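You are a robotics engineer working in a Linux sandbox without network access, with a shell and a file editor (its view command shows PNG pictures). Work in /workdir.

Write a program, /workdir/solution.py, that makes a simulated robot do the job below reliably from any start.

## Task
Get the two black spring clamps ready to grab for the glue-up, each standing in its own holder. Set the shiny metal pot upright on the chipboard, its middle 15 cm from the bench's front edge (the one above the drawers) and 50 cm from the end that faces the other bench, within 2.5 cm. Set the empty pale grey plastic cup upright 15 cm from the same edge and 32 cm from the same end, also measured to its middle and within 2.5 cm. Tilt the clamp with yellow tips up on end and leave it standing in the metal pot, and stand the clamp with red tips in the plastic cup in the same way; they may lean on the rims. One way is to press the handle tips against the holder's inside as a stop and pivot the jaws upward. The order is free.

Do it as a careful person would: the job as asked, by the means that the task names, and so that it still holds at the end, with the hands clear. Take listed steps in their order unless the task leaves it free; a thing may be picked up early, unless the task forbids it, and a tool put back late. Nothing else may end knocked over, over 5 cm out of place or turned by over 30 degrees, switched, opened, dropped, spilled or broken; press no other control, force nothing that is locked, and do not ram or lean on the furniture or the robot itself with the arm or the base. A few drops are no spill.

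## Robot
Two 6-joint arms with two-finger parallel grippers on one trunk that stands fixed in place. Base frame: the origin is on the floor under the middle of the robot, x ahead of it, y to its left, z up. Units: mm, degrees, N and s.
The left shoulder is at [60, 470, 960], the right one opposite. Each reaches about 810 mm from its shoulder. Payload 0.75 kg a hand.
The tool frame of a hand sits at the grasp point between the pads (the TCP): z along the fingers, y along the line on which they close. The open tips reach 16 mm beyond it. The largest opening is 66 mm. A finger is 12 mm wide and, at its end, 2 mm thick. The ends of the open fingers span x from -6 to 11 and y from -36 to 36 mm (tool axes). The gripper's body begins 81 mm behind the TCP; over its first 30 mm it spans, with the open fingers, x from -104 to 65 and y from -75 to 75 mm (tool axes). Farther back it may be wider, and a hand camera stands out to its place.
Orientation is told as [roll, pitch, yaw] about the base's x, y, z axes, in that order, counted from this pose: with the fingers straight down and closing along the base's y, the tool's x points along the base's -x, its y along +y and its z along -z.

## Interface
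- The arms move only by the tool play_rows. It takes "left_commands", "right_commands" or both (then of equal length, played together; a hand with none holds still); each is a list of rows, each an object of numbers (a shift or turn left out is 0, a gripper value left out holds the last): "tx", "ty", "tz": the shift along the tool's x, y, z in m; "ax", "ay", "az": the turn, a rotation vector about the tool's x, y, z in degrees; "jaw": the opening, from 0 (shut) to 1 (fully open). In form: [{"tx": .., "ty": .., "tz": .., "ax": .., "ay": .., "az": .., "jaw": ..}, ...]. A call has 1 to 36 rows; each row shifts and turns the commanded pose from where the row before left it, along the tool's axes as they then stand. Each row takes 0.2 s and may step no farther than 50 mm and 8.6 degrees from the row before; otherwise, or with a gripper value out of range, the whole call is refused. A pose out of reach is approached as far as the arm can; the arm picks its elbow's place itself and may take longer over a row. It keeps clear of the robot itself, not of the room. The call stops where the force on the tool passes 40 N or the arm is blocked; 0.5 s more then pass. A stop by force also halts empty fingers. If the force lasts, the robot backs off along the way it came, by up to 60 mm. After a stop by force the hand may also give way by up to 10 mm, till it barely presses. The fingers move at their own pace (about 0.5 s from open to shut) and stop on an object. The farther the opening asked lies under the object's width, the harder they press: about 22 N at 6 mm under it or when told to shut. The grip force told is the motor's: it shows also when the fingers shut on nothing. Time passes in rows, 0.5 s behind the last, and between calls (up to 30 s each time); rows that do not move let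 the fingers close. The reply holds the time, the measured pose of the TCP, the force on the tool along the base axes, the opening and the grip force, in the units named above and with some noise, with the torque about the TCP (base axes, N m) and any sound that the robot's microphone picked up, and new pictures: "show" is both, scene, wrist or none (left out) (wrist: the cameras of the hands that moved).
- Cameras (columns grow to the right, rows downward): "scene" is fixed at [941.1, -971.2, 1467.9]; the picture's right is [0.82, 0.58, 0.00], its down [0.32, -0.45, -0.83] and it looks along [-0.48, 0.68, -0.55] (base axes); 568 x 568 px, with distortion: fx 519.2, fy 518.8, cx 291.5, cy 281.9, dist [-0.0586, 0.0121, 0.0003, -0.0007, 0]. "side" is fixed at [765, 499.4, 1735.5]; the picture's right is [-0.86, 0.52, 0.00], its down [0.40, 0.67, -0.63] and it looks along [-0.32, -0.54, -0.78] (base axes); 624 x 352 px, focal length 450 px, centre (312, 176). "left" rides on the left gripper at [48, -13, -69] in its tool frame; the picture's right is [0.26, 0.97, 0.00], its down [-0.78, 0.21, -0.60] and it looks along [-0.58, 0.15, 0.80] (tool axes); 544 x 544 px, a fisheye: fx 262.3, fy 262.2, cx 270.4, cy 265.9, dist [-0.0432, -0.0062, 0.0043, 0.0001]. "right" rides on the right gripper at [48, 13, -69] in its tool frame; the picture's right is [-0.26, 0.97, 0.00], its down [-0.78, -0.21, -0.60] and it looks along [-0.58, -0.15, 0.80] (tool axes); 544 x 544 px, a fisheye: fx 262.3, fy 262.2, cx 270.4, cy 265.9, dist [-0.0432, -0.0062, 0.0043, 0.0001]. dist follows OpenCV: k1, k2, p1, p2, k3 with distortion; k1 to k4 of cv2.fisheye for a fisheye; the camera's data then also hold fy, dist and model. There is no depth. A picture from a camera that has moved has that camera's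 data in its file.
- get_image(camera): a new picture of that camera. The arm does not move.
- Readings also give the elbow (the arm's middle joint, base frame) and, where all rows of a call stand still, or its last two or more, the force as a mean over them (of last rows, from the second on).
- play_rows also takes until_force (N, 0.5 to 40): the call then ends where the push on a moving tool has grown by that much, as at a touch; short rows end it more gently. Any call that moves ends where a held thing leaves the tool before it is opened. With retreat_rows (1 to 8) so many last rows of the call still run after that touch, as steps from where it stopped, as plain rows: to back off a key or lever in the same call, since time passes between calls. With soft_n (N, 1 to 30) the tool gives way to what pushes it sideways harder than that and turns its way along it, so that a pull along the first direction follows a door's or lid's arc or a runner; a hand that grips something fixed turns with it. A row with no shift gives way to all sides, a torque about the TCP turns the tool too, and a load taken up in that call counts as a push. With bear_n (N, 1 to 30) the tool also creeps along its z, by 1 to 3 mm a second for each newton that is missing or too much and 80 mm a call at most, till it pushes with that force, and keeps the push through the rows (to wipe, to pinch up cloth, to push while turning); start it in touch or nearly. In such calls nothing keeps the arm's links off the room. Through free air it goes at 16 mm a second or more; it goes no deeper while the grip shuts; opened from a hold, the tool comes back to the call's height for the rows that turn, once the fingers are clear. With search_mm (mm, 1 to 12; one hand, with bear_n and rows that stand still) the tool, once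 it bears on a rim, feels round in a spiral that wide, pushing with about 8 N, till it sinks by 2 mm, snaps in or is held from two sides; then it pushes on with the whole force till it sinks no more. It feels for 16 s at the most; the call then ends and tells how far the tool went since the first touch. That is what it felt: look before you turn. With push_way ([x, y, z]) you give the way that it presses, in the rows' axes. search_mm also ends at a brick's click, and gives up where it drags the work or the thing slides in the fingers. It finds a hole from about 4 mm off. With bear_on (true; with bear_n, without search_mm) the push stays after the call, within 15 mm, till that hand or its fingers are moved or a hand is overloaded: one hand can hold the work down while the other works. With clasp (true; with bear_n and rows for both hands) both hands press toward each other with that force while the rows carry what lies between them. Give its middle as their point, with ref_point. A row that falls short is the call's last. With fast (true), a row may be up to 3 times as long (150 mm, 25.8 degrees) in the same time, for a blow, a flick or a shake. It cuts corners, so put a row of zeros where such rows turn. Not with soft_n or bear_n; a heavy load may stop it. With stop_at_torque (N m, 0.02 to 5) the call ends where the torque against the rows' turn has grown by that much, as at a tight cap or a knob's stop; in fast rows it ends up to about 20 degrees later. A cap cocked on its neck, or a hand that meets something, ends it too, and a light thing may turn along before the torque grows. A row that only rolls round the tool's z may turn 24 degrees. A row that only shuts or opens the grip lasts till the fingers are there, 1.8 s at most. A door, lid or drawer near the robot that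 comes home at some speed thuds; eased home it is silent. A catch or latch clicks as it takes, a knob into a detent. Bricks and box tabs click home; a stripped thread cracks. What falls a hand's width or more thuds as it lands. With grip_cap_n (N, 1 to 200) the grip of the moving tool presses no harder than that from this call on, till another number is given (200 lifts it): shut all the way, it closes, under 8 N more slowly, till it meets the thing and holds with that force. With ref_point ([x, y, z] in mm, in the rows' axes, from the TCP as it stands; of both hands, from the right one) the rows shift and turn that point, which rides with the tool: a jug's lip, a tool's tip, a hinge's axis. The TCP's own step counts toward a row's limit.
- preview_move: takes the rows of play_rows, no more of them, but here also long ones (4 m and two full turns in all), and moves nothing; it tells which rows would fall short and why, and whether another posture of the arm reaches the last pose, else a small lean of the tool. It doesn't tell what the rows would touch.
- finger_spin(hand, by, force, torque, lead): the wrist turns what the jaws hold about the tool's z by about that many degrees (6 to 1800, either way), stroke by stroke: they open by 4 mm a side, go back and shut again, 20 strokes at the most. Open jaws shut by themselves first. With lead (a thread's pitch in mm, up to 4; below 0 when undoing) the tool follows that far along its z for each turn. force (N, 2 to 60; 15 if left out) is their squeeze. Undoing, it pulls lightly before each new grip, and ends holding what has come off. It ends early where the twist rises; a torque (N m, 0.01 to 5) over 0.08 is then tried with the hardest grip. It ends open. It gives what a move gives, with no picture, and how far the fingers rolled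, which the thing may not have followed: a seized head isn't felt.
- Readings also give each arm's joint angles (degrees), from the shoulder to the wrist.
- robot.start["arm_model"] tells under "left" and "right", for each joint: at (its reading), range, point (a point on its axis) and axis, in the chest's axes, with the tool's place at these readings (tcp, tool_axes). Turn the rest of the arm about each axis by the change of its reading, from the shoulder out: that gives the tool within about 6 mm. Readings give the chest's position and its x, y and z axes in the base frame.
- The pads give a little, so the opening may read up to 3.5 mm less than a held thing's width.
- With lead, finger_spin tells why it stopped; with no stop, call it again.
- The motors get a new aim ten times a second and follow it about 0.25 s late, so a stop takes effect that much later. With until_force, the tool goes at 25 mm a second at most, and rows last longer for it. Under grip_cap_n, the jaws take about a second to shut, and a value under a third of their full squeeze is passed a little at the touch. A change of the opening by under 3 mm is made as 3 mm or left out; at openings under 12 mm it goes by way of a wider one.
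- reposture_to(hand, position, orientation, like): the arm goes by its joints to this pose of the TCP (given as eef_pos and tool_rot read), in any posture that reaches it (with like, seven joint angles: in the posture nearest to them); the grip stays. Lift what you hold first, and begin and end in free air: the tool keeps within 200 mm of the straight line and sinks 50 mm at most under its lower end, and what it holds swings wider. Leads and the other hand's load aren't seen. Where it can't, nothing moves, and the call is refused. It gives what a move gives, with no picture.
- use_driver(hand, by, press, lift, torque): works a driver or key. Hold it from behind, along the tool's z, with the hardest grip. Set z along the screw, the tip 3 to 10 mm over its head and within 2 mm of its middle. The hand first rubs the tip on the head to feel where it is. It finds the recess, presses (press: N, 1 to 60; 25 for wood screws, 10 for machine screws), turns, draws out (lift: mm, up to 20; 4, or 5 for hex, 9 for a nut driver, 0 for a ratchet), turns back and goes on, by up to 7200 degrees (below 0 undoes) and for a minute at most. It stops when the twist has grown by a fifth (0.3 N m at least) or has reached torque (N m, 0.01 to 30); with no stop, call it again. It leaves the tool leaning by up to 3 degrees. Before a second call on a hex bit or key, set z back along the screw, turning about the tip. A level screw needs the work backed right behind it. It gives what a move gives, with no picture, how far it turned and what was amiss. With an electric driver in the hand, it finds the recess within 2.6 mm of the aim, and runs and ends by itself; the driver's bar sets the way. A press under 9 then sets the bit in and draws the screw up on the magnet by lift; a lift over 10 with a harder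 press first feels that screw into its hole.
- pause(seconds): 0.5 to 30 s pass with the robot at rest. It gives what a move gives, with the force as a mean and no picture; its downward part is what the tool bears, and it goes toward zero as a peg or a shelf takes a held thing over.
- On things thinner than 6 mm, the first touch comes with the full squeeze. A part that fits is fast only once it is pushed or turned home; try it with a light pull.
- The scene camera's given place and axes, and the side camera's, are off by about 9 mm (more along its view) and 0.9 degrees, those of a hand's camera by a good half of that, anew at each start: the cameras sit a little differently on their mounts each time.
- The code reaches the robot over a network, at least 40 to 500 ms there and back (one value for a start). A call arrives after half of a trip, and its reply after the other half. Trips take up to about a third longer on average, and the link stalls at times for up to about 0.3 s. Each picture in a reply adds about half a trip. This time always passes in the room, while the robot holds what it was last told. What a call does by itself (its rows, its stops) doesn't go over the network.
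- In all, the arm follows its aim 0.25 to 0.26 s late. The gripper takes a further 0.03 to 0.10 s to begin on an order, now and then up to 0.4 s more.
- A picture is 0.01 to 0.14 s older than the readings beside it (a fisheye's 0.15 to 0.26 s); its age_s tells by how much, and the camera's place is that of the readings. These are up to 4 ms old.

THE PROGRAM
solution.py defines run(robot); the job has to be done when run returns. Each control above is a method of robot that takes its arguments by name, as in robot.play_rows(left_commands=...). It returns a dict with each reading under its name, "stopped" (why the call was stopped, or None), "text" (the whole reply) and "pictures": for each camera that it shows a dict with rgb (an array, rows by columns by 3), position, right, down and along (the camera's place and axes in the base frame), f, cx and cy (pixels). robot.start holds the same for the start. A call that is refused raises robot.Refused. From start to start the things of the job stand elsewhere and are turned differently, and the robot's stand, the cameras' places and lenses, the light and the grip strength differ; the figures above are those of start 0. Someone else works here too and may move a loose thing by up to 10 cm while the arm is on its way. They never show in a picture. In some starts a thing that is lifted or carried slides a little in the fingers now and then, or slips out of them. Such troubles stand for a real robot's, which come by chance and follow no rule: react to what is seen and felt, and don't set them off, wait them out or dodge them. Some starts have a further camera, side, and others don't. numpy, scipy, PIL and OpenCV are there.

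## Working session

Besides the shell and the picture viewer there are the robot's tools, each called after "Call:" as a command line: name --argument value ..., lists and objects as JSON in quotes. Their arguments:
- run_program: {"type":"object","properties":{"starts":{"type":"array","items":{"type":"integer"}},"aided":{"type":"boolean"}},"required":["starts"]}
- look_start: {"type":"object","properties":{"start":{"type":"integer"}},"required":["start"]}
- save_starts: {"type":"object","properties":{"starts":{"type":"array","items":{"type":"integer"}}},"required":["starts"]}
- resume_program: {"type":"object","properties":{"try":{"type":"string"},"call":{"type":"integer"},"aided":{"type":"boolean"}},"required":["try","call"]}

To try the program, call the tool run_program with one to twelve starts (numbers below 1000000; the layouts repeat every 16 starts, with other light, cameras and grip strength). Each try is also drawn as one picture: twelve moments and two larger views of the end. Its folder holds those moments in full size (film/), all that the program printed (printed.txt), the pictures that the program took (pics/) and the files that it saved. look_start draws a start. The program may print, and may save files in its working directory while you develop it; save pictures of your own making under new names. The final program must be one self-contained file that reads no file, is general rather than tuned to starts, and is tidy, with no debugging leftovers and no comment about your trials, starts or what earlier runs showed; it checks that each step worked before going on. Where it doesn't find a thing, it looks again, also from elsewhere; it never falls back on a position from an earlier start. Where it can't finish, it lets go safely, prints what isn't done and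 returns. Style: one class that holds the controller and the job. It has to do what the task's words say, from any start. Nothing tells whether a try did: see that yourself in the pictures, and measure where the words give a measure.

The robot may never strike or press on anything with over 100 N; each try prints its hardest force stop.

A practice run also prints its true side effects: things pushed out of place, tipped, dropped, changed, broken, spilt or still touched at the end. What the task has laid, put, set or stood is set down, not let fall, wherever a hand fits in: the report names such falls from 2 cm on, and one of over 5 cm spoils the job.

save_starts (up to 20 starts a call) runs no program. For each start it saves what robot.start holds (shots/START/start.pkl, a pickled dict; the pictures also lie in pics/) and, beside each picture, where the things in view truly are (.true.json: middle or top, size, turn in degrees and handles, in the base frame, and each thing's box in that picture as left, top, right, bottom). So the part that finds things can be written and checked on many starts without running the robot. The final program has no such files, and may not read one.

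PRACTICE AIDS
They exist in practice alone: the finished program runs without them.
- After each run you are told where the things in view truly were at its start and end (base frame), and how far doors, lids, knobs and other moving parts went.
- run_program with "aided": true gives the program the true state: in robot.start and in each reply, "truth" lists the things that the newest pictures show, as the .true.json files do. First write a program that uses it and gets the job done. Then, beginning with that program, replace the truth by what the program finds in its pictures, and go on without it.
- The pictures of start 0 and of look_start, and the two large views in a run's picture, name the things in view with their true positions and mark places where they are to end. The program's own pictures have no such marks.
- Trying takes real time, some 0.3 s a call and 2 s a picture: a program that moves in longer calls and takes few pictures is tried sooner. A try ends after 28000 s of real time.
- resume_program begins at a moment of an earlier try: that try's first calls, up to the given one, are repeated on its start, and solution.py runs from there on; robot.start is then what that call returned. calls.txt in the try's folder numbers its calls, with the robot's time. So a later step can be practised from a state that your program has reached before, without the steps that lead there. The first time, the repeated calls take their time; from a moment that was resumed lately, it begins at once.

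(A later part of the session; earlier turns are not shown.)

```bash
cd /workdir && cat src/30_things.py
```

```text
# ------------------------------------------------------------------------------------ things
# A shape is a list of convex pieces, each a look and its corners in the thing's own frame.
# A holder's frame lies in the middle of its foot. A clamp's lies in its pivot, with x toward the
# jaws and z along the pivot's bolt.

HOLDERS, CLAMPS = ('pot', 'cup'), ('yellow', 'red')
HOLDER_RADIUS, HOLDER_HEIGHT, HOLDER_WALL, HOLDER_FLOOR = 44.8, 60.0, 2.6, 4.0
CLAMP_HALF_THICKNESS, JAW_END, HANDLE_END = 13.0, 67.5, -86.0
# Cross-sections along a lever and along its coloured sleeve: x, y, half width, half thickness.
LEVER = [(-82.5, 37, 3.4, 9), (-60, 30.5, 5.5, 10.8), (-40, 26.8, 7.7, 11.4), (-20, 22.7, 7.9, 11.7),
         (0, 20.4, 7.5, 11.7), (20, 20, 7.2, 11.4), (35, 19.2, 6.5, 11.3), (46, 16.2, 6.1, 11.3),
         (55, 11.8, 5.7, 9.5), (59.7, 10.8, 2, 5)]
SLEEVE = [(-86.2, 39.7, 4, 4), (-83.4, 39.8, 6.2, 8.4), (-76.3, 39.5, 6.9, 12.5), (-38.6, 37.4, 5.2, 11.5)]
PADS = (48.3, JAW_END, 6.8, 10.5)
WEB = (11, 14, 5)
# How far a fit may move a thing: three shifts, three turns and the squeeze.
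UPRIGHT = [15, 15, 1, 0.5, 0.5, 0.01, 0.01]
PINCHED = [3, 3, 3, 2, 2, 0.01, 0.01]
FLAT = [15, 15, 0.2, 0.1, 0.1, 10, 0.01]
LYING = [15, 15, 1.5, 1, 1, 10, 0.01]
ASKEW = [15, 15, 8, 10, 10, 10, 0.01]
GRIPPED = [6, 6, 6, 6, 6, 6, 8]
STANDING = [4, 4, 3, 5, 5, 6, 0.2]


def ring(radius, z, count=36):
    return np.array([radius * level(a) + z * UP for a in np.arange(count) * 360 / count])


def clamp_shape(tips):
    circle = ring(1, 0, 12)
    rounded = np.sign(circle) * np.abs(circle) ** 0.7

    def sections(rows, side):
        return np.array([[x, side * y + width * c, thickness * s]
                         for x, y, width, thickness in rows for c, s, _ in rounded])

    pieces = [(None, np.vstack([ring(7, -13, 12), ring(7, 13, 12)]))]
    for side in (-1, 1):
        pieces.append((tips, np.array([[x, side * y, z * PADS[3]]
                                       for x in PADS[:2] for y in (0.1, PADS[2]) for z in (-1, 1)])))
        pieces += [('black', sections(LEVER[i:i + 2], side)) for i in range(len(LEVER) - 1)]
        pieces.append((tips, sections(SLEEVE, side)))
        pieces.append((None, np.array([[x * a, side * y, z * WEB[2]] for x, y in ((5, 0), WEB[:2])
                                       for a in (-1, 1) for z in (-1, 1)])))
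    return pieces


# A holder's outside takes on the chipboard's colour, so only its mouth stands out.
SHAPES = {**{name: [('grey', ring(HOLDER_RADIUS, HOLDER_HEIGHT))] for name in HOLDERS},
          **{name: clamp_shape(name) for name in CLAMPS}}


def make_thing(name, frame, squeeze=0.0, share=0.0, marks=0):
    """squeeze is the angle by which a clamp's handles are pressed together. marks counts the points
    of the outline that were in view when it was fitted, and share tells how many were borne out."""
    return SimpleNamespace(name=name, frame=frame, squeeze=squeeze, share=share, marks=marks)


def squeezed(points, angle):
    x, y, z = np.transpose(points)
    half = np.radians(angle / 2) * np.sign(y)
    return np.stack([x * np.cos(half) - y * np.sin(half), x * np.sin(half) + y * np.cos(half), z], -1)


def placed(thing, points):
    """Where these points of the thing's shape are in the base frame."""
    return transform(thing.frame, squeezed(points, thing.squeeze))


def silhouette(view, thing):
    """The thing's mask in a view, and the corners on the outline of each of its pieces."""
    mask, hulls = np.zeros_like(view.clear), []
    for _, corners in SHAPES[thing.name]:
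        pixels = np.clip(project(view, placed(thing, corners)), -2000, 2000)
        hull = cv2.convexHull(pixels.astype(np.float32), returnPoints=False)[:, 0]
        cv2.fillConvexPoly(mask, np.int32(pixels[hull] * 16), 1, shift=4)
        hulls.append((corners[hull], pixels[hull]))
    return mask, hulls


def mask_thing(view, thing):
    """Mark as not clear what a thing hides in a view."""
    view.clear[cv2.dilate(silhouette(view, thing)[0], np.ones((9, 9), np.uint8)) > 0] = 0


def outline(view, thing, holder):
    """Points on the thing's visible outline (own frame), their outward normals and their looks.

    A holder's outline shows only against the chipboard."""
    mask, hulls = silhouette(view, thing)
    points, normals, looks = [np.zeros((0, 3))], [np.zeros((0, 2))], []
    for (look, _), (corners, pixels) in zip(SHAPES[thing.name], hulls):
        if look is None:
            continue
        sides = np.roll(pixels, -1, 0) - pixels
        ends = np.r_[0, np.cumsum(np.linalg.norm(sides, axis=1))]
        place = np.interp(np.arange(1, ends[-1], 4), ends, np.arange(len(ends)))
        index = place.astype(int)
        points.append(corners[index] + (place - index)[:, None] * (np.roll(corners, -1, 0) - corners)[index])
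        normals.append(unit(sides[index])[:, ::-1] * [1, -1])
        looks += [look] * len(index)
    points, normals, looks = np.vstack(points), np.vstack(normals), np.array(looks)
    pixels = project(view, placed(thing, points))
    seen = sample(mask, pixels + 2.5 * normals, 0) == 0
    for offset in (-3, 3):
        seen &= sample(view.clear, pixels + offset * normals, 0) > 0
    if thing.name in HOLDERS:
        seen &= sample(view.board, pixels + 7 * normals, 0) > 0
    if holder is not None:
        seen &= ~behind_wall(view, placed(thing, points), holder)
    return points[seen], normals[seen], looks[seen]


def behind_wall(view, points, holder):
    """Which points in an upright holder its wall hides."""
    rim = holder.frame[:3, 3] + HOLDER_HEIGHT * UP
    rays = view.frame[:3, 3] - points
    crossing = points + rays * (rim[2] - points[:, 2:]) / rays[:, 2:]
    return (points[:, 2] < rim[2]) & (np.linalg.norm(crossing - rim, axis=1) > HOLDER_RADIUS - 5)


def fit_shape(views, guess, sigma, reaches=(10, 6, 4, 2.5), holder=None):
    """Fit a thing to its outline in the views; it may stand in a holder.

    sigma tells how far it may be off the guess: three shifts, three turns and the squeeze."""
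    def changed(change):
        return make_thing(guess.name, nudged(guess.frame, change[:6]), guess.squeeze + change[6])

    x = np.zeros(7)
    for reach in reaches:
        thing, marks, blind = changed(x), [], []
        for view in views:
            points, normals, looks = outline(view, thing, holder)
            pixels = project(view, placed(thing, points))
            offsets, falls = np.zeros((2, len(points)))
            for look in set(looks):
                these = looks == look
                offsets[these], falls[these] = find_edges(view.looks[look], pixels[these], normals[these], reach)
            marks.append((view, points, pixels + offsets[:, None] * normals, normals, falls > 7))
            blind.extend((looks == 'black') & (sample(view.dark, pixels + 4 * normals, 0) > 0))

        def misses(change):
            moved = changed(change)
            return np.concatenate([((project(view, placed(moved, points)) - edges) * normals).sum(1) * found
                                   for view, points, edges, normals, found in marks])

        x = robust_fit(misses, x, sigma, 0.7 * reach, rounds=3)
    agrees = np.concatenate([mark[-1] for mark in marks]) & (np.abs(misses(x)) < 1.5)
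    # Black against a dark ground needn't show.
    telling = np.sum(agrees | ~np.array(blind, bool))
    thing = changed(x)
    thing.share, thing.marks = agrees.sum() / max(telling, 0.7 * len(agrees), 50), len(agrees)
    return thing


def best_fit(views, guesses, sigma, holder=None):
    """Fit a thing roughly from each guess, and the best of them finely."""
    rough = [fit_shape(views, guess, sigma, (16, 9), holder) for guess in guesses]
    return fit_shape(views, max(rough, key=lambda thing: thing.share), sigma, (8, 6, 4, 2.5), holder)


def fit_lying(views, name, frame, sigma=LYING):
    """Fit a clamp that lies about at this frame: flat on the bench, or else askew, as over an edge."""
    flat = pose(at_height(frame[:3, 3], BENCH_Z + CLAMP_HALF_THICKNESS), turn(heading(frame[:3, 0]) * UP))
    clamp = best_fit(views, [make_thing(name, flat)], sigma)
    if 0.2 < clamp.share < 0.75 or not is_flat(frame):
        frames = [clamp.frame @ pose(lift * UP, turn(22 * level(axis))) for lift, axis in product((0, 20), range(0, 360, 90))]
        askew = best_fit(views, [make_thing(name, each) for each in (frame, *frames)], ASKEW)
        if askew.share > max(clamp.share + 0.1, 0.65):
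            return askew
    return clamp


def is_flat(frame):
    return angle_between(frame[:3, 2], UP) < 9 and abs(frame[2, 3] - BENCH_Z - CLAMP_HALF_THICKNESS) < 8


def colour_inside(views, points):
    """The median colour at these points, as a share of the chipboard's brightest channel."""
    colours = [np.zeros((0, 3))]
    for view in views:
        pixels = project(view, points)
        pixels = np.int32(pixels[sample(view.clear, pixels, 0) > 0].round())
        colours.append(view.rgb[pixels[:, 1], pixels[:, 0]] / board_colour(view).max())
    colours = np.vstack(colours)
    return np.median(colours, 0) if len(colours) else np.ones(3)


def kind_by_colour(views, thing):
    """Which of the two holders, or of the two clamps, is at this thing's place."""
    if thing.name in HOLDERS:
        colours = [colour_inside([view], placed(thing, ring(HOLDER_RADIUS - 8, HOLDER_HEIGHT))) for view in views]
        return 'cup' if np.median([c[2] for c in colours if c.min() < 1] or [1]) > 0.5 else 'pot'
    sleeves = [[x, y, 0] for x in range(-76, -42, 4) for y in (-40.5, 40.5)] + [[x, 0, 0] for x in range(55, 66, 2)]
    red, green, _ = colour_inside(views, placed(thing, sleeves))
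    return 'red' if green < 0.62 * red else 'yellow'


def fused(views, image_of, z, bench):
    """The views' images (0 to 1) on a level plane, as -1 to 1; 0 where none shows it well against the bench."""
    total, weights = 0, 1e-4
    for view in views:
        laid, detail = overhead(view, [image_of(view)], z, 2)
        rays = map_points(z, 2) - view.frame[:3, 3]
        weight = np.minimum(detail, 1) * unit(rays)[..., 2] ** 4
        weight *= bench_margin(bench, view.frame[:3, 3] + rays * (BENCH_Z - view.frame[2, 3]) / rays[..., 2:]) > 3
        total, weights = total + weight * (2 * laid - 1), weights + weight
    return np.float32(total / weights)


def peaks(score, count, floor):
    """The places (on the map's coarse grid) of the best scores, some way apart."""
    score, found = score.copy(), []
    while len(found) < count and score.max() > floor:
        i, j = np.unravel_index(score.argmax(), score.shape)
        found.append((i, j))
        score[max(i - 20, 0):i + 21, max(j - 20, 0):j + 21] = -np.inf
    return found


def holder_guesses(views, bench):
    """Frames where a grey disc of a holder's size stands out at the height of its rim."""
    def greyness(view):
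        _, green, blue = board_colour(view)
        smooth = blur(view.rgb, 1) + 5
        return ramp((smooth[..., 2] / smooth[..., 1] - blue / green) / (1 - blue / green), 0.3, 0.6)

    radius = 2 * np.hypot(*np.mgrid[-28:29, -28:29])
    inside, outside = np.abs(radius - HOLDER_RADIUS + 10) < 8, np.abs(radius - HOLDER_RADIUS - 6) < 4
    pattern = np.float32(inside / inside.sum() - outside / outside.sum()) / 2
    score = cv2.filter2D(fused(views, greyness, BENCH_Z + HOLDER_HEIGHT, bench), -1, pattern)
    return [pose(map_points(BENCH_Z, 2)[peak], np.eye(3)) for peak in peaks(score, 5, 0.2)]


def clamp_guesses(views, bench):
    """Frames where a dark V of a clamp's shape lies on the bench."""
    def darkness(view):
        return ramp(view.rgb[..., 0] / board_colour(view)[0], 0.62, 0.42)

    dark = fused(views, darkness, BENCH_Z + CLAMP_HALF_THICKNESS, bench)
    yaws, scores = np.arange(0, 360, 6), []
    for yaw in yaws:
        body, whole = np.zeros((2, 111, 111), np.uint8)
        for look, corners in SHAPES['red']:
            polygon = cv2.convexHull(np.int32((corners @ turn(yaw * UP).T)[:, 1::-1] / 2 + 55.5))
            cv2.fillConvexPoly(whole, polygon, 1)
            if look == 'black':
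                cv2.fillConvexPoly(body, polygon, 1)
        around = cv2.dilate(whole, np.ones((11, 11), np.uint8)) - cv2.dilate(whole, np.ones((3, 3), np.uint8))
        scores.append(cv2.filter2D(dark, -1, np.float32(body / body.sum() - around / around.sum()) / 2))
    scores = np.array(scores)
    return [pose(map_points(BENCH_Z + CLAMP_HALF_THICKNESS, 2)[peak], turn(yaws[scores[:, peak[0], peak[1]].argmax()] * UP))
            for peak in peaks(scores.max(0), 4, 0.25)]


# -------------------------------------------------------------------------- the bench's edges
# The bench's frame lies in the corner of its front edge and the end that faces the other bench,
# with x away from the robot; the top lies at x > 0 and y < 0.

def bench_margin(bench, points):
    """How far points lie inside the bench's front edge and end."""
    local = transform(np.linalg.inv(bench), points)
    return np.minimum(local[..., 0], -local[..., 1])


def fit_line(along, across):
    """The line across = offset + slope * along that most points lie on, and how many do."""
    best = np.zeros(len(along), bool)
    for slope in np.arange(-0.2, 0.2, 0.004):
        offsets = across - slope * along
        near = np.abs(offsets[:, None] - offsets) < 2
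        if len(near) and near.sum(1).max() > best.sum():
            best = near[near.sum(1).argmax()]
    if best.sum() < 15:
        return None
    return np.polyfit(along[best], across[best], 1)[::-1]


def find_bench(views):
    """The bench's frame, from where the chipboard's colour ends. None if an edge isn't seen.

    A camera beyond an edge sees the bench's side too, so only those over the top count for it."""
    marks = {0: [], 1: []}
    grid = map_points(BENCH_Z)
    for view in views:
        board, detail = overhead(view, [view.board], BENCH_Z)
        for axis, outward in ((0, -1), (1, 1)):
            step = np.float32(np.repeat([outward, -outward], 24) / 24)
            kernel = step[:, None] if axis == 0 else step[None, :]
            fall = cv2.filter2D(board, -1, kernel)
            usable = (cv2.blur(np.float32(detail > 0.15), kernel.shape[::-1]) > 0.99) & \
                (outward * (grid[..., axis] - view.frame[axis, 3]) > -5)
            crest = (fall > 0.85) & (fall >= cv2.dilate(fall, np.ones(kernel.shape, np.uint8))) & usable
            crest[(slice(None),) * (1 - axis) + (np.arange(MAP_SIZE[1 - axis]) % 6 > 0,)] = False
            marks[axis].append(grid[crest][:, :2] - 0.5 * np.eye(2)[axis])
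    front, end = np.vstack(marks[0]), np.vstack(marks[1])
    front_line = fit_line(front[:, 1], front[:, 0])
    if front_line is None:
        return None
    axes = turn(-np.degrees(np.arctan(front_line[1])) * UP)
    depth, sideways = ((np.c_[end, np.zeros(len(end))] - [front_line[0], 0, 0]) @ axes).T[:2]
    sideways = sideways[(depth > 0) & (depth < 450)]
    near = np.abs(sideways[:, None] - sideways) < 2
    if not len(near) or near.sum(1).max() < 15:
        return None
    return pose([front_line[0], 0, BENCH_Z] + axes[:, 1] * sideways[near[near.sum(1).argmax()]].mean(), axes)
```

```bash
cd /workdir && cat src/40_arm.py src/50_plan.py
```

```text
# -------------------------------------------------------------------------------------- arms

JOINTS = [0, 1, 3, 4, 5, 6]
# How far the joints, and the arm's foot as a whole, may truly be from where they are read.
OFFSET_SIGMA = np.array([0.6, 0.6, 0.6, 1.5, 3, 3, 2, 2, 4, 0.1, 0.1, 0.2])
LOOK_SIGMA = np.array([1, 1, 1, 0.25, 0.25, 0.25])
# A joint only moves when its aim leads it by enough to overcome its friction.
LEAST_LEAD, MOST_LEAD = np.array([0.1, 0.7, 0.25, 0.2, 0.2, 0.2]), np.array([0.8, 2, 1.3, 1.5, 1.2, 1.3])


def make_arm(start, hand):
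    model = start['arm_model'][hand]
    chest = pose(start['chest position'], nearest_rotation(np.transpose(start['chest axes'])))
    points = transform(chest, model['point'])[JOINTS]
    arm = SimpleNamespace(
        name=hand, side=1 if hand == 'left' else -1, at=np.array(model['at'])[JOINTS],
        limits=np.array(model['range'])[JOINTS].T, points=points, shoulder=points[1],
        axes=unit(np.array(model['axis'])[JOINTS] @ chest[:3, :3].T),
        tool=chest @ pose(model['tcp'], nearest_rotation(np.transpose(model['tool_axes']))),
        command=pose(start[hand + '_eef_pos'], tool_axes(start[hand + '_tool_rot'])),
        aim=np.array(start[hand + '_joint angles'], float)[JOINTS],
        mount=None, offsets=np.zeros(12), looks=[], load=None, gripped_at=None, parked=False)
    # With all joints at zero the arm points straight up, and each axis lies along y or z.
    tool, points, axes = forward(arm, np.zeros(6))
    arm.links = np.diff([*points[[1, 2, 4]], tool[:3, 3]], axis=0)
    arm.signs = np.sign(axes.sum(1))
    return arm


def forward(arm, joints):
    """The tool's frame at these joint angles, and a point on and the axis of each joint."""
    chain, points, axes = np.eye(4), [], []
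    for point, axis, change in zip(arm.points, arm.axes, joints - arm.at):
        points.append(transform(chain, point))
        axes.append(chain[:3, :3] @ axis)
        rotation = turn(axis * change)
        chain = chain @ pose(point - rotation @ point, rotation)
    return chain @ arm.tool, np.array(points), np.array(axes)


def joint_effects(points, axes, point):
    """How a frame at this point moves for one degree of each joint."""
    return np.r_[np.radians(np.cross(axes, point - points)).T, axes.T]


def offset_effects(arm, joints, point):
    """How a frame at this point moves for each of the arm's offsets."""
    _, points, axes = forward(arm, joints)
    foot = joint_effects(np.tile(arm.shoulder, (3, 1)), np.eye(3), point)
    return np.c_[joint_effects(points, axes, point), np.eye(6)[:, :3], foot]


def foot_frame(arm):
    rotation = turn(arm.offsets[9:])
    return pose(arm.shoulder - rotation @ arm.shoulder + arm.offsets[6:9], rotation)


def true_frame(arm, joints):
    """Where the tool truly is when the joints read so."""
    return foot_frame(arm) @ forward(arm, joints + arm.offsets[:6])[0]


def inverse(arm, goal):
    """The joint readings that truly put the tool at the goal, elbow up; None if it is too far."""
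    goal = np.linalg.inv(foot_frame(arm)) @ goal
    upper, fore, hand = np.linalg.norm(arm.links, axis=1)
    wrist = goal[:3, 3] - hand * goal[:3, 2] - arm.shoulder
    span = np.linalg.norm(wrist)
    if not 0.2 < span / (upper + fore) < 0.99:
        return None
    bend = np.degrees(np.arccos((span ** 2 - upper ** 2 - fore ** 2) / (2 * upper * fore)))
    rise = np.degrees(np.arccos((span ** 2 + upper ** 2 - fore ** 2) / (2 * upper * span)))
    crook = angle_between(arm.links[0], UP)
    joints = [heading(wrist), angle_between(wrist, UP) - rise - crook, bend + crook]
    rest = (turn(joints[0] * UP) @ turn([0, joints[1] + joints[2], 0])).T @ goal[:3, :3]
    joints += [heading(rest[:, 2]), angle_between(rest[:, 2], UP), heading(rest[2] * [-1, 1, 1])]
    return arm.signs * joints - arm.offsets[:6]


def freedom(arm, joints):
    """How many degrees the posture is from the joints' ends and from a stretched wrist or elbow."""
    if joints is None:
        return -np.inf
    return min(*(joints - arm.limits[0]), *(arm.limits[1] - joints), joints[4] - 12, joints[2] - 25)


def learn_offsets(arm, joints, seen):
    """Refit the arm's offsets with one more sight of the tool's true frame; the newest counts most."""
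    arm.looks.append((joints, seen))
    for _ in range(2):
        matrix = np.diag(1 / OFFSET_SIGMA ** 2)
        gradient = matrix @ arm.offsets
        for age, (then, frame) in enumerate(reversed(arm.looks[-12:])):
            sigma = LOOK_SIGMA * (0.3 if age == 0 else 1.5)
            effects = offset_effects(arm, then, frame[:3, 3]) / sigma[:, None]
            matrix += effects.T @ effects
            gradient -= effects.T @ (difference(frame, true_frame(arm, then)) / sigma)
        arm.offsets = arm.offsets - np.linalg.solve(matrix, gradient)


def line(start, goal, step=20, turn_step=6):
    """Frames along the straight way to the goal, the start left out."""
    change = difference(goal, start)
    count = int(max(1, np.ceil(np.linalg.norm(change[:3]) / step), np.ceil(np.linalg.norm(change[3:]) / turn_step)))
    return [nudged(start, change * (i + 1) / count) for i in range(count)]


def joint_path(arm, frames):
    """The joint angles along these frames; None where one is out of reach or the wrist would whirl."""
    path = [inverse(arm, frame) for frame in frames]
    if min(freedom(arm, joints) for joints in path) < 0 or np.abs(np.diff(path, axis=0)).max(initial=0) > 30:
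        return None


def sweep(start, goal, step=4):
    """Joint angles along the even way from one posture to another, the start left out."""
    count = int(max(1, np.ceil(np.linalg.norm((goal - start) * [1.3, 1.3, 1, 0.6, 0.7, 0.6]) / step)))
    return [start + (goal - start) * (i + 1) / count for i in range(count)]


def hand_axes(pointing, closing):
    """The tool's axes with the fingers pointing so and closing along that line."""
    z = unit(pointing)
    y = unit(closing - (closing @ z) * z)
    return np.c_[np.cross(y, z), y, z]


def rows_along(start, frames):
    """The rows of play_rows that take the command from start through the frames."""
    rows = []
    for goal in frames:
        for frame in line(start, goal, 48, 8):
            step = np.linalg.inv(start) @ frame
            rows.append(dict(zip(('tx', 'ty', 'tz', 'ax', 'ay', 'az'),
                                 map(float, [*step[:3, 3] / 1000, *turn_vector(step[:3, :3])]))))
            start = frame
    return rows




# ---------------------------------------------------------------------------------- planning
# Whatever may be in the way is a set of upright posts: x, y, radius and the height of the top.

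CLEAR_STRIP = 310.0
CLAMP_SPINE = np.array([[x, side * np.interp(x, [-80, -40, 0, 35, 62], [39, 32, 20, 19, 4]), 0]
                        for x in np.linspace(-78, 60, 10) for side in (-1, 1)])
# In the tool's frame: the middle of the pads, and the fingers' edge that comes nearest to a rim.
PAD, HEEL = np.array([4.0, 0, 9]), np.array([17.0, 0, -15])


def hand_hull():
    """Points on the open hand in the tool's frame, without the last 12 mm of the fingers."""
    sections = (((-3, 12), (33, 39), 5), ((-6, 17), (33, 46), -15), ((-8, 24), (43, 63), -35), ((-12, 28), (48, 75), -58))
    fingers = [[x, side * y, z] for xs, ys, z in sections for x in xs for y in ys for side in (-1, 1)]
    camera = [[x, y, -55] for x in (33, 63) for y in (-28, 0, 28)]
    body = [[x, y, z] for x in np.linspace(-104, 65, 6) for y in np.linspace(-75, 75, 9) for z in (-81, -111)]
    return np.vstack([fingers, camera, body, ring(50, -160, 8), ring(45, -200, 8)])


HAND = hand_hull()


def hull_of(thing):
    """Points on a thing, in the base frame."""
    if thing.name in HOLDERS:
        return placed(thing, np.vstack([ring(HOLDER_RADIUS, z, 16) for z in (0, HOLDER_HEIGHT)]))
    return placed(thing, np.vstack([CLAMP_SPINE * [1.1, 1.18, 0] + z * CLAMP_HALF_THICKNESS * UP for z in (-1, 1)]))


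def posts_of(thing):
    if thing.name in HOLDERS:
        x, y, z = thing.frame[:3, 3]
        return [[x, y, HOLDER_RADIUS, z + HOLDER_HEIGHT]]
    return [[x, y, 11, z + CLAMP_HALF_THICKNESS] for x, y, z in placed(thing, CLAMP_SPINE)]


def clearance(points, posts):
    points = np.reshape(points, (-1, 1, 3))
    gap = np.hypot(points[..., 0] - posts[:, 0], points[..., 1] - posts[:, 1]) - posts[:, 2]
    rise = points[..., 2] - posts[:, 3]
    return np.where((gap > 0) & (rise > 0), np.hypot(gap, rise), np.maximum(gap, rise)).min()


def room(arm, frames, posts):
    """The least margin, in mm or degrees, that the hand and its joints have at these frames."""
    least = 15.0
    for frame in frames:
        least = min(least, freedom(arm, inverse(arm, frame)), clearance(transform(frame, HAND), posts))
        if least < 0:
            break
    return least


def route(arm, joints, goal, hull, posts, margin, straight=False):
    """Joint angles to the goal: up as far as needed, across and down. None if there is no such way.

    A straight way keeps a load low and level; otherwise each joint turns evenly."""
    start = true_frame(arm, joints)
    lifts = (0, 15, 30, 45, 65, 90, 120, 160)
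    for first, last in sorted(product(lifts, lifts), key=lambda pair: max(pair) + 1.5 * pair[0] + pair[1]):
        a, b = shifted(start, first * UP), shifted(goal, last * UP)
        if min(clearance(transform(frame, hull), posts) for frame in (a, b)) < margin:
            continue
        up, down = joint_path(arm, line(start, a)) if first else [joints], joint_path(arm, [b, *line(b, goal)])
        if up is None or down is None:
            continue
        across = joint_path(arm, [a, *line(a, b, 15, 4)]) if straight else sweep(up[-1], down[0])
        if across is not None and all(clearance(transform(true_frame(arm, q), hull), posts) >= margin for q in across):
            return [*up, *across, *down]
    return None


def make_grasp(point, pointing, closing, slide=0.0, cost=0.0):
    """A grasp in a thing's frame. The fingers come down `slide` mm farther along its x."""
    axes = hand_axes(pointing, closing)
    return SimpleNamespace(frame=pose(point - axes @ PAD, axes), slide=slide, cost=cost)


def stations(frame, grasp):
    """The tool's frames on the way to a grasp: high above, close above, down beside it, slid along, and on it."""
    offsets = [grasp.slide, 0, 71], [grasp.slide, 0, 35], [grasp.slide, 0, 3], [0, 0, 3], [0, 0, 0]
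    return [frame @ shifted(grasp.frame, offset) for offset in offsets]


def wall_grasps():
    """A holder is too wide for the hand, so the fingers pinch its wall."""
    return [make_grasp((HOLDER_RADIUS - HOLDER_WALL / 2) * level(place) + (HOLDER_HEIGHT - 16) * UP,
                       turn(lean * level(place)) @ -UP, side * level(place), cost=abs(lean) / 15)
            for place, side, lean in product(range(0, 360, 30), (-1, 1), (-20, 0, 20))]


def squeezing_grasps():
    """A clamp's handles only fit into a holder when pressed together, so it is gripped as far
    behind the pivot as the fingers open. They lean, so as to point down still when it is on end."""
    return [make_grasp(np.array([-26.0, 0, -0.5]), turn([0, lean, 0]) @ -UP, np.array([0, 1.0, 0]), 28, abs(lean - 29) / 3)
            for lean in (21, 25, 29, 33)]


def plain_grasps():
    """Grasps that serve to shift a lying clamp."""
    return [make_grasp(np.array([x, 0, 0]), turn([0, lean, 0]) @ -UP, np.array([0, side, 0]), cost=(abs(lean) + x) / 10)
            for x, side, lean in product((0.0, 15.0, 30.0), (-1.0, 1.0), (-20, 0, 20))]


def slips(load):
    """The ways in which a load may have slid in the fingers, as changes of its own frame."""
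    if load.name in HOLDERS:
        return [pose(-drop * UP, np.eye(3)) for drop in (0, 5, 10, 15)]
    grip = pose(transform(np.linalg.inv(load.frame), PAD), np.eye(3))
    return [grip @ pose([slide, 0, 0], turn([0, angle, 0])) @ np.linalg.inv(grip)
            for slide, angle in product((-15, 0, 15), range(-45, 46, 15))]


def standing_frame(holder, facing, lift=0.0, lean=0.0):
    """The frame of a clamp that stands jaws up in a holder, with its top side facing that heading."""
    face = level(facing)
    axes = np.c_[UP, np.cross(face, UP), face] @ turn([0, lean, 0])
    return pose(holder.frame[:3, 3] + (HOLDER_FLOOR + lift) * UP - HANDLE_END * axes[:, 0], axes)


def is_on_end(name, frame):
    return name in CLAMPS and angle_between(frame[:3, 0], UP) < 40


def stands_in(clamp, holder):
    foot = transform(clamp.frame, [HANDLE_END, 0, 0]) - holder.frame[:3, 3]
    return is_on_end(clamp.name, clamp.frame) and np.hypot(*foot[:2]) < 22 and foot[2] < 20
```

```bash
cd /workdir && sed -n 1,330p src/60_job.py
```

```text
# ----------------------------------------------------------------------------------- the job

HOLDER_OF = dict(zip(CLAMPS, HOLDERS))
TITLES = {'pot': 'the metal pot', 'cup': 'the plastic cup',
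          'yellow': 'the clamp with yellow tips', 'red': 'the clamp with red tips'}
FROM_FRONT, FROM_END = 150.0, {'pot': 500.0, 'cup': 320.0}
# How far from its place a holder may be while it is empty, and once it has its clamp.
EMPTY_TOLERANCE, FULL_TOLERANCE = 9, 20
# The squeeze of a clamp that stands in a holder, and the least with which it is put in.
WEDGED, LEAST_SQUEEZE = 6.5, 8
# The share of its outline that has to be borne out for a thing to count as seen. More is asked
# where a chance likeness is to be feared.
GLIMPSED, SEEN, PLAINLY_SEEN = 0.3, 0.48, 0.63
# Places to look from: ahead of and inward from the shoulder, the hand's lean and its turn.
LOOKOUTS = (((290, 330, 12, 0), (330, 170, 22, -20), (300, 20, 25, -30)),
            ((340, 280, 15, -50), (380, 60, 25, 15), (230, 160, 0, -70)))
PARKING = (280, 0, 20, -30)
MOST_TRIES = 10


class Setback(Exception):
    """A step didn't go as planned; the job carries on from what is seen next."""


class Job:
    """The controller of both arms, what it knows of the bench, and the steps of the job."""

    def __init__(self, robot):
        self.robot, self.state = robot, robot.start
        self.arms = {hand: make_arm(robot.start, hand) for hand in ('left', 'right')}
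        self.fixed_cameras = [name for name in robot.start['pictures'] if name not in self.arms]
        self.map, self.bench = None, None
        # Each thing as it was last seen, and the names of those that have to be looked for.
        self.things, self.unsure = {}, set(TITLES)
        self.tries = Counter()

    # ------------------------------------------------------------------------------- readings

    def joints(self, arm):
        return np.array(self.state[arm.name + '_joint angles'], float)[JOINTS]

    def reading(self, arm):
        return pose(self.state[arm.name + '_eef_pos'], tool_axes(self.state[arm.name + '_tool_rot']))

    def tool(self, arm):
        """The tool's true frame, as well as it is known."""
        return true_frame(arm, self.joints(arm))

    def opening(self, arm):
        return self.state[arm.name + '_grip_width']

    def holds(self, arm):
        """Whether the load still keeps the fingers apart."""
        return self.opening(arm) > (15 if arm.load.name in CLAMPS else 1.1)

    def carried(self, arm):
        """The hand's load, with its frame in the base frame."""
        return make_thing(arm.load.name, self.tool(arm) @ arm.load.frame, arm.load.squeeze)

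    # --------------------------------------------------------------------------------- moving

    def play(self, arm, rows, **options):
        for first in range(0, len(rows), 36):
            try:
                self.state = self.robot.play_rows(**{arm.name + '_commands': rows[first:first + 36]}, **options)
                trouble = self.state['stopped'] or ('out of reach' in self.state['text'] and 'out of reach')
            except self.robot.Refused as refusal:
                trouble = str(refusal)
            if trouble:
                arm.command, arm.aim = self.reading(arm), self.joints(arm)
                raise Setback(f'the {arm.name} arm stopped short ({trouble})')

    def follow(self, arm, path):
        """Take the arm through these joint angles."""
        joints, frames = self.joints(arm), []
        lead = np.clip(arm.aim - joints, -MOST_LEAD, MOST_LEAD)
        for target in path:
            way = np.sign(target - joints) * (np.abs(target - joints) > 0.1)
            lead = np.where(way == 0, lead, way * np.maximum(way * lead, LEAST_LEAD))
            joints, arm.aim = target, target + lead
            frames.append(forward(arm, arm.aim)[0])
        rows = rows_along(arm.command, frames)
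        arm.command, arm.parked = frames[-1], False
        self.play(arm, rows)

    def move(self, arm, goal, step=8):
        """Move straight to a true frame."""
        path = joint_path(arm, line(self.tool(arm), goal, step, 3))
        if path is None:
            raise Setback(f'the {arm.name} arm cannot reach that far')
        self.follow(arm, path)

    def rise(self, arm, height, step=8):
        self.move(arm, shifted(self.tool(arm), height * UP), step)

    def settle(self, arm, goal, tolerance=1.5):
        """Move to a true frame and take up what the soft joints leave of the way."""
        for _ in range(6):
            miss = difference(goal, self.tool(arm))
            if np.linalg.norm(miss[:3]) < tolerance and np.linalg.norm(miss[3:]) < tolerance:
                break
            self.move(arm, goal)

    def way(self, arm, joints, goal, load):
        """A route for the hand, empty or with a load (a thing in the tool's frame)."""
        if load is None:
            return route(arm, joints, goal, HAND, self.posts(arm), 24)
        hull, posts = np.vstack([HAND, hull_of(load)]), self.posts(arm, load.name)
        if load.name in HOLDERS:
            return route(arm, joints, goal, hull, posts, 17, straight=True)
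        return route(arm, joints, goal, hull, posts, 12, straight=True) or route(arm, joints, goal, hull, posts, 12)

    def travel(self, arm, goal):
        """Go to a true frame round whatever is in the way, with the other arm parked."""
        for other in self.arms.values():
            if other is not arm:
                self.park(other)
        self.go(arm, goal)

    def go(self, arm, goal):
        path = self.way(arm, self.joints(arm), goal, arm.load)
        if path is None:
            raise Setback(f'the {arm.name} arm finds no free way')
        self.follow(arm, path)

    def park(self, arm):
        if not arm.parked:
            self.go(arm, self.lookout(arm, *PARKING))
            arm.parked = True

    @staticmethod
    def lookout(arm, ahead, inward, lean, yaw):
        return pose(at_height(arm.shoulder + [ahead, -arm.side * inward, 0], BENCH_Z + 205),
                    tool_axes([0, lean, -arm.side * yaw]))

    def set_jaws(self, arm, jaw):
        self.play(arm, [{'jaw': jaw}] * 3)

    def posts(self, arm, *left_out):
        """What this arm has to keep clear of."""
        far = 1e5
        posts = [[0, 0, far, BENCH_Z]]
        if self.bench is not None:
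            posts.append([*transform(self.bench, [CLEAR_STRIP + far, 0, 0])[:2], far, BENCH_Z + 35])
        for each in self.arms.values():
            posts.append([*each.shoulder[:2], 70, BENCH_Z + 200])
            if each is not arm:
                posts.append([*self.lookout(each, *PARKING)[:2, 3], 120, far])
        for name, thing in self.things.items():
            if name not in left_out:
                posts += posts_of(thing)
        return np.array(posts)

    # -------------------------------------------------------------------------------- looking

    def take_picture(self, arm):
        self.play(arm, [{'tx': 0.0}], show='wrist')
        view = make_view(arm.name, self.state['pictures'][arm.name])
        view.joints, view.opening = self.joints(arm), self.opening(arm)
        view.nominal_mount = np.linalg.inv(self.reading(arm)) @ view.given
        return view

    def look(self, arm):
        """A new view from a hand, placed by the grain; it also corrects the arm's offsets."""
        view = self.take_picture(arm)
        mask_fingers(view, arm.mount, view.opening)
        view.frame = self.tool(arm) @ arm.mount
        if arm.load is None and register(view, self.map):
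            learn_offsets(arm, view.joints, view.frame @ np.linalg.inv(arm.mount))
            self.map = merge_grain(self.map, view)
        self.robot.keep(view, self.things)  # DEV
        return view

    def survey(self):
        """Look over the bench from both hands: calibrates them, maps the grain and finds the edges."""
        views = []
        for arm in self.arms.values():
            own = []
            for place in LOOKOUTS[(self.tries[self.survey, ] - 1) % 2]:
                self.go(arm, self.lookout(arm, *place))
                own.append(self.take_picture(arm))
            self.park(arm)
            arm.mount, arm.looks = fit_mount(own, own[-1].nominal_mount, self.opening(arm)), []
            if arm.mount is None:
                raise Setback(f'the {arm.name} hand does not make out its fingers')
            for view in own:
                mask_fingers(view, arm.mount, view.opening)
                view.frame = view.given = forward(arm, view.joints)[0] @ arm.mount
            views += own
        views += [make_view(name, self.robot.get_image(camera=name)['pictures'][name]) for name in self.fixed_cameras]
        adjust_views(views, self.survey_covariance(views))
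        self.map = (np.zeros(MAP_SIZE, np.float32),) * 2
        for view in views:
            self.map = merge_grain(self.map, view)
            if view.name in self.arms:
                arm = self.arms[view.name]
                learn_offsets(arm, view.joints, view.frame @ np.linalg.inv(arm.mount))
        self.bench = find_bench(views)
        if self.bench is None:
            raise Setback("the bench's edges are not seen")
        self.search(TITLES, views)

    def survey_covariance(self, views):
        """How the errors of the views' frames hang together: those of one hand share its offsets."""
        covariance = np.zeros((len(views), 6, len(views), 6))
        for i, a in enumerate(views):
            if a.name not in self.arms:
                covariance[i, :, i] = np.diag([7, 7, 7, 0.6, 0.6, 0.6]) ** 2
                continue
            covariance[i, :, i] = np.diag(LOOK_SIGMA ** 2)
            for j, b in enumerate(views):
                if b.name == a.name:
                    effects = [offset_effects(self.arms[a.name], v.joints, v.frame[:3, 3]) * OFFSET_SIGMA for v in (a, b)]
                    covariance[i, :, j] += effects[0] @ effects[1].T
        return covariance.reshape(6 * len(views), -1)

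    def note(self, thing, least=SEEN):
        """Take a fit for true if enough of its outline bears it out. Tells whether it does."""
        self.robot.note('   fit', thing.name, thing.frame[:3, 3].round(1), round(angle_between(thing.frame[:3, 0], UP)), round(thing.squeeze, 1), round(thing.share, 2), thing.marks)  # DEV
        if thing.share < least:
            self.unsure.add(thing.name)
            return False
        self.things[thing.name] = thing
        self.unsure.discard(thing.name)
        self.tries[self.look_for, thing.name] = 0
        return True

    def confirm(self, name, views):
        """Fit a thing anew near where it was last seen. Tells whether it is there."""
        frame = self.things[name].frame
        if name in HOLDERS:
            return self.note(best_fit(views, [make_thing(name, pose(at_height(frame[:3, 3], BENCH_Z), np.eye(3)))], UPRIGHT))
        if is_on_end(name, frame):
            return self.confirm_standing(name, views, [heading(frame[:3, 2])])
        return self.note(fit_lying(views, name, frame))

    def confirm_standing(self, name, views, facings):
        """Tells whether a clamp is seen in its holder, facing one of these ways."""
        holder = self.things[HOLDER_OF[name]]
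        guesses = [make_thing(name, standing_frame(holder, facing, 2, lean), WEDGED)
                   for facing, lean in product(facings, range(-24, 25, 8))]
        return self.note(best_fit(views, guesses, STANDING, holder), PLAINLY_SEEN)

    def search(self, names, views):
        """Look anywhere on the bench for those of these things that are in doubt."""
        wanted, close, fits = self.unsure.intersection(names), [view for view in views if view.fisheye], []
        if wanted.intersection(HOLDERS):
            fits += [best_fit(close, [make_thing(name, guess)], np.minimum(FLAT, UPRIGHT))
                     for guess, name in product(holder_guesses(views, self.bench), wanted.intersection(HOLDERS))]
        if wanted.intersection(CLAMPS):
            fits += [fit_lying(close, name, guess, FLAT)
                     for guess, name in product(clamp_guesses(views, self.bench), wanted.intersection(CLAMPS))]
        for thing in sorted(fits, key=lambda thing: -thing.share):
            taken = any(np.linalg.norm(other.frame[:3, 3] - thing.frame[:3, 3]) < 30
                        for name, other in self.things.items() if name not in self.unsure)
            if thing.name in self.unsure and not taken and kind_by_colour(close, thing) == thing.name:
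                if not self.note(thing, PLAINLY_SEEN if thing.name in HOLDERS else SEEN) and thing.share > 0.35:
                    self.things.setdefault(thing.name, thing)

    def locate(self, arm, name):
        """Look for a thing from where the hand is. Gives how far it is from where it was thought."""
        views, before = [self.look(arm)], self.things[name]
        if not self.confirm(name, views):
            self.search([name], views)
            raise Setback(f'{TITLES[name]} is not where it was')
        return np.abs(hull_of(self.things[name]).mean(0) - hull_of(before).mean(0)).max()

    def vantages(self, name, clamp):
        """Arms and frames from which to look down at a slant on a thing. Those come first that are
        near and, if the clamp is on end, face its flat side."""
        point, options = self.things[name].frame[:3, 3], []
        on_end = clamp in self.things and is_on_end(clamp, self.things[clamp].frame)
        for arm, yaw in product(self.arms.values(), range(-120, 121, 30)):
            frame = pose(at_height(point - 55 * level(yaw), BENCH_Z + 225), tool_axes([0, -28, yaw]))
            if room(arm, [frame], self.posts(arm)) > 10:
                askance = abs(level(yaw) @ self.things[clamp].frame[:3, 1]) if on_end else 0
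                options.append((np.abs(inverse(arm, frame) - self.joints(arm)).sum() + 250 * askance, arm, frame))
        return [option[1:] for option in sorted(options, key=lambda option: option[0])]

    def look_for(self, name):
        """Look for a thing that is in doubt: by turns at where it was, each time from elsewhere,
        and all over the bench."""
        attempt, overall = divmod(max(self.tries[self.look_for, name] - 1, 0), 2)
        clamp, holder = next(pair for pair in HOLDER_OF.items() if name in pair)
        vantages = self.vantages(name, clamp) if name in self.things else []
        if vantages and not overall:
            arm, frame = vantages[3 * attempt % len(vantages)]
            tours = [(arm, [frame])]
        else:
            tours = [(arm, [self.lookout(arm, *place) for place in LOOKOUTS[(attempt + 1) % 2]])
                     for arm in self.arms.values()]
        for arm, frames in tours:
            views = []
            for frame in frames:
                self.travel(arm, frame)
                views.append(self.look(arm))
            for each in (holder, clamp):
                if each in self.unsure and not (each in self.things and self.confirm(each, views)):
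                    self.search([each], views)
            if clamp in self.unsure and holder not in self.unsure:
                toward_arm = heading(arm.shoulder - self.things[holder].frame[:3, 3])
                self.confirm_standing(clamp, views[:1], toward_arm + np.arange(-80, 81, 20))
            if name not in self.unsure:
                break

    def check_load(self, arm):
        """See how the load lies in the fingers. Gives the view, with the load masked."""
        view, expected, name = self.look(arm), self.carried(arm), arm.load.name
        if not self.holds(arm):
            raise Setback(f'{TITLES[name]} is not in the hand')
        sigma = GRIPPED if name in CLAMPS else PINCHED
        load = fit_shape([view], expected, sigma, (24, 16, 10, 6, 4, 2.5))
        if load.share < PLAINLY_SEEN:
            guesses = [make_thing(name, expected.frame @ slip, expected.squeeze) for slip in slips(arm.load)]
            load = best_fit([view], [load, *guesses], sigma)
        self.robot.note('   load', load.name, difference(load.frame, expected.frame).round(1), transform(np.linalg.inv(load.frame) @ self.tool(arm), PAD).round(1), round(load.squeeze, 1), round(load.share, 2), load.marks, self.state[arm.name + '_finger_force'])  # DEV
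        if load.share >= SEEN:
            arm.load = make_thing(name, np.linalg.inv(self.tool(arm)) @ load.frame, load.squeeze)
        elif name in CLAMPS:
            raise Setback(f'{TITLES[name]} is not properly in the hand')
        mask_thing(view, load)
        return view

    # ------------------------------------------------------------------------------- choosing

    def goal(self, holder):
        return transform(self.bench, [FROM_FRONT, -FROM_END[holder], 0])
```

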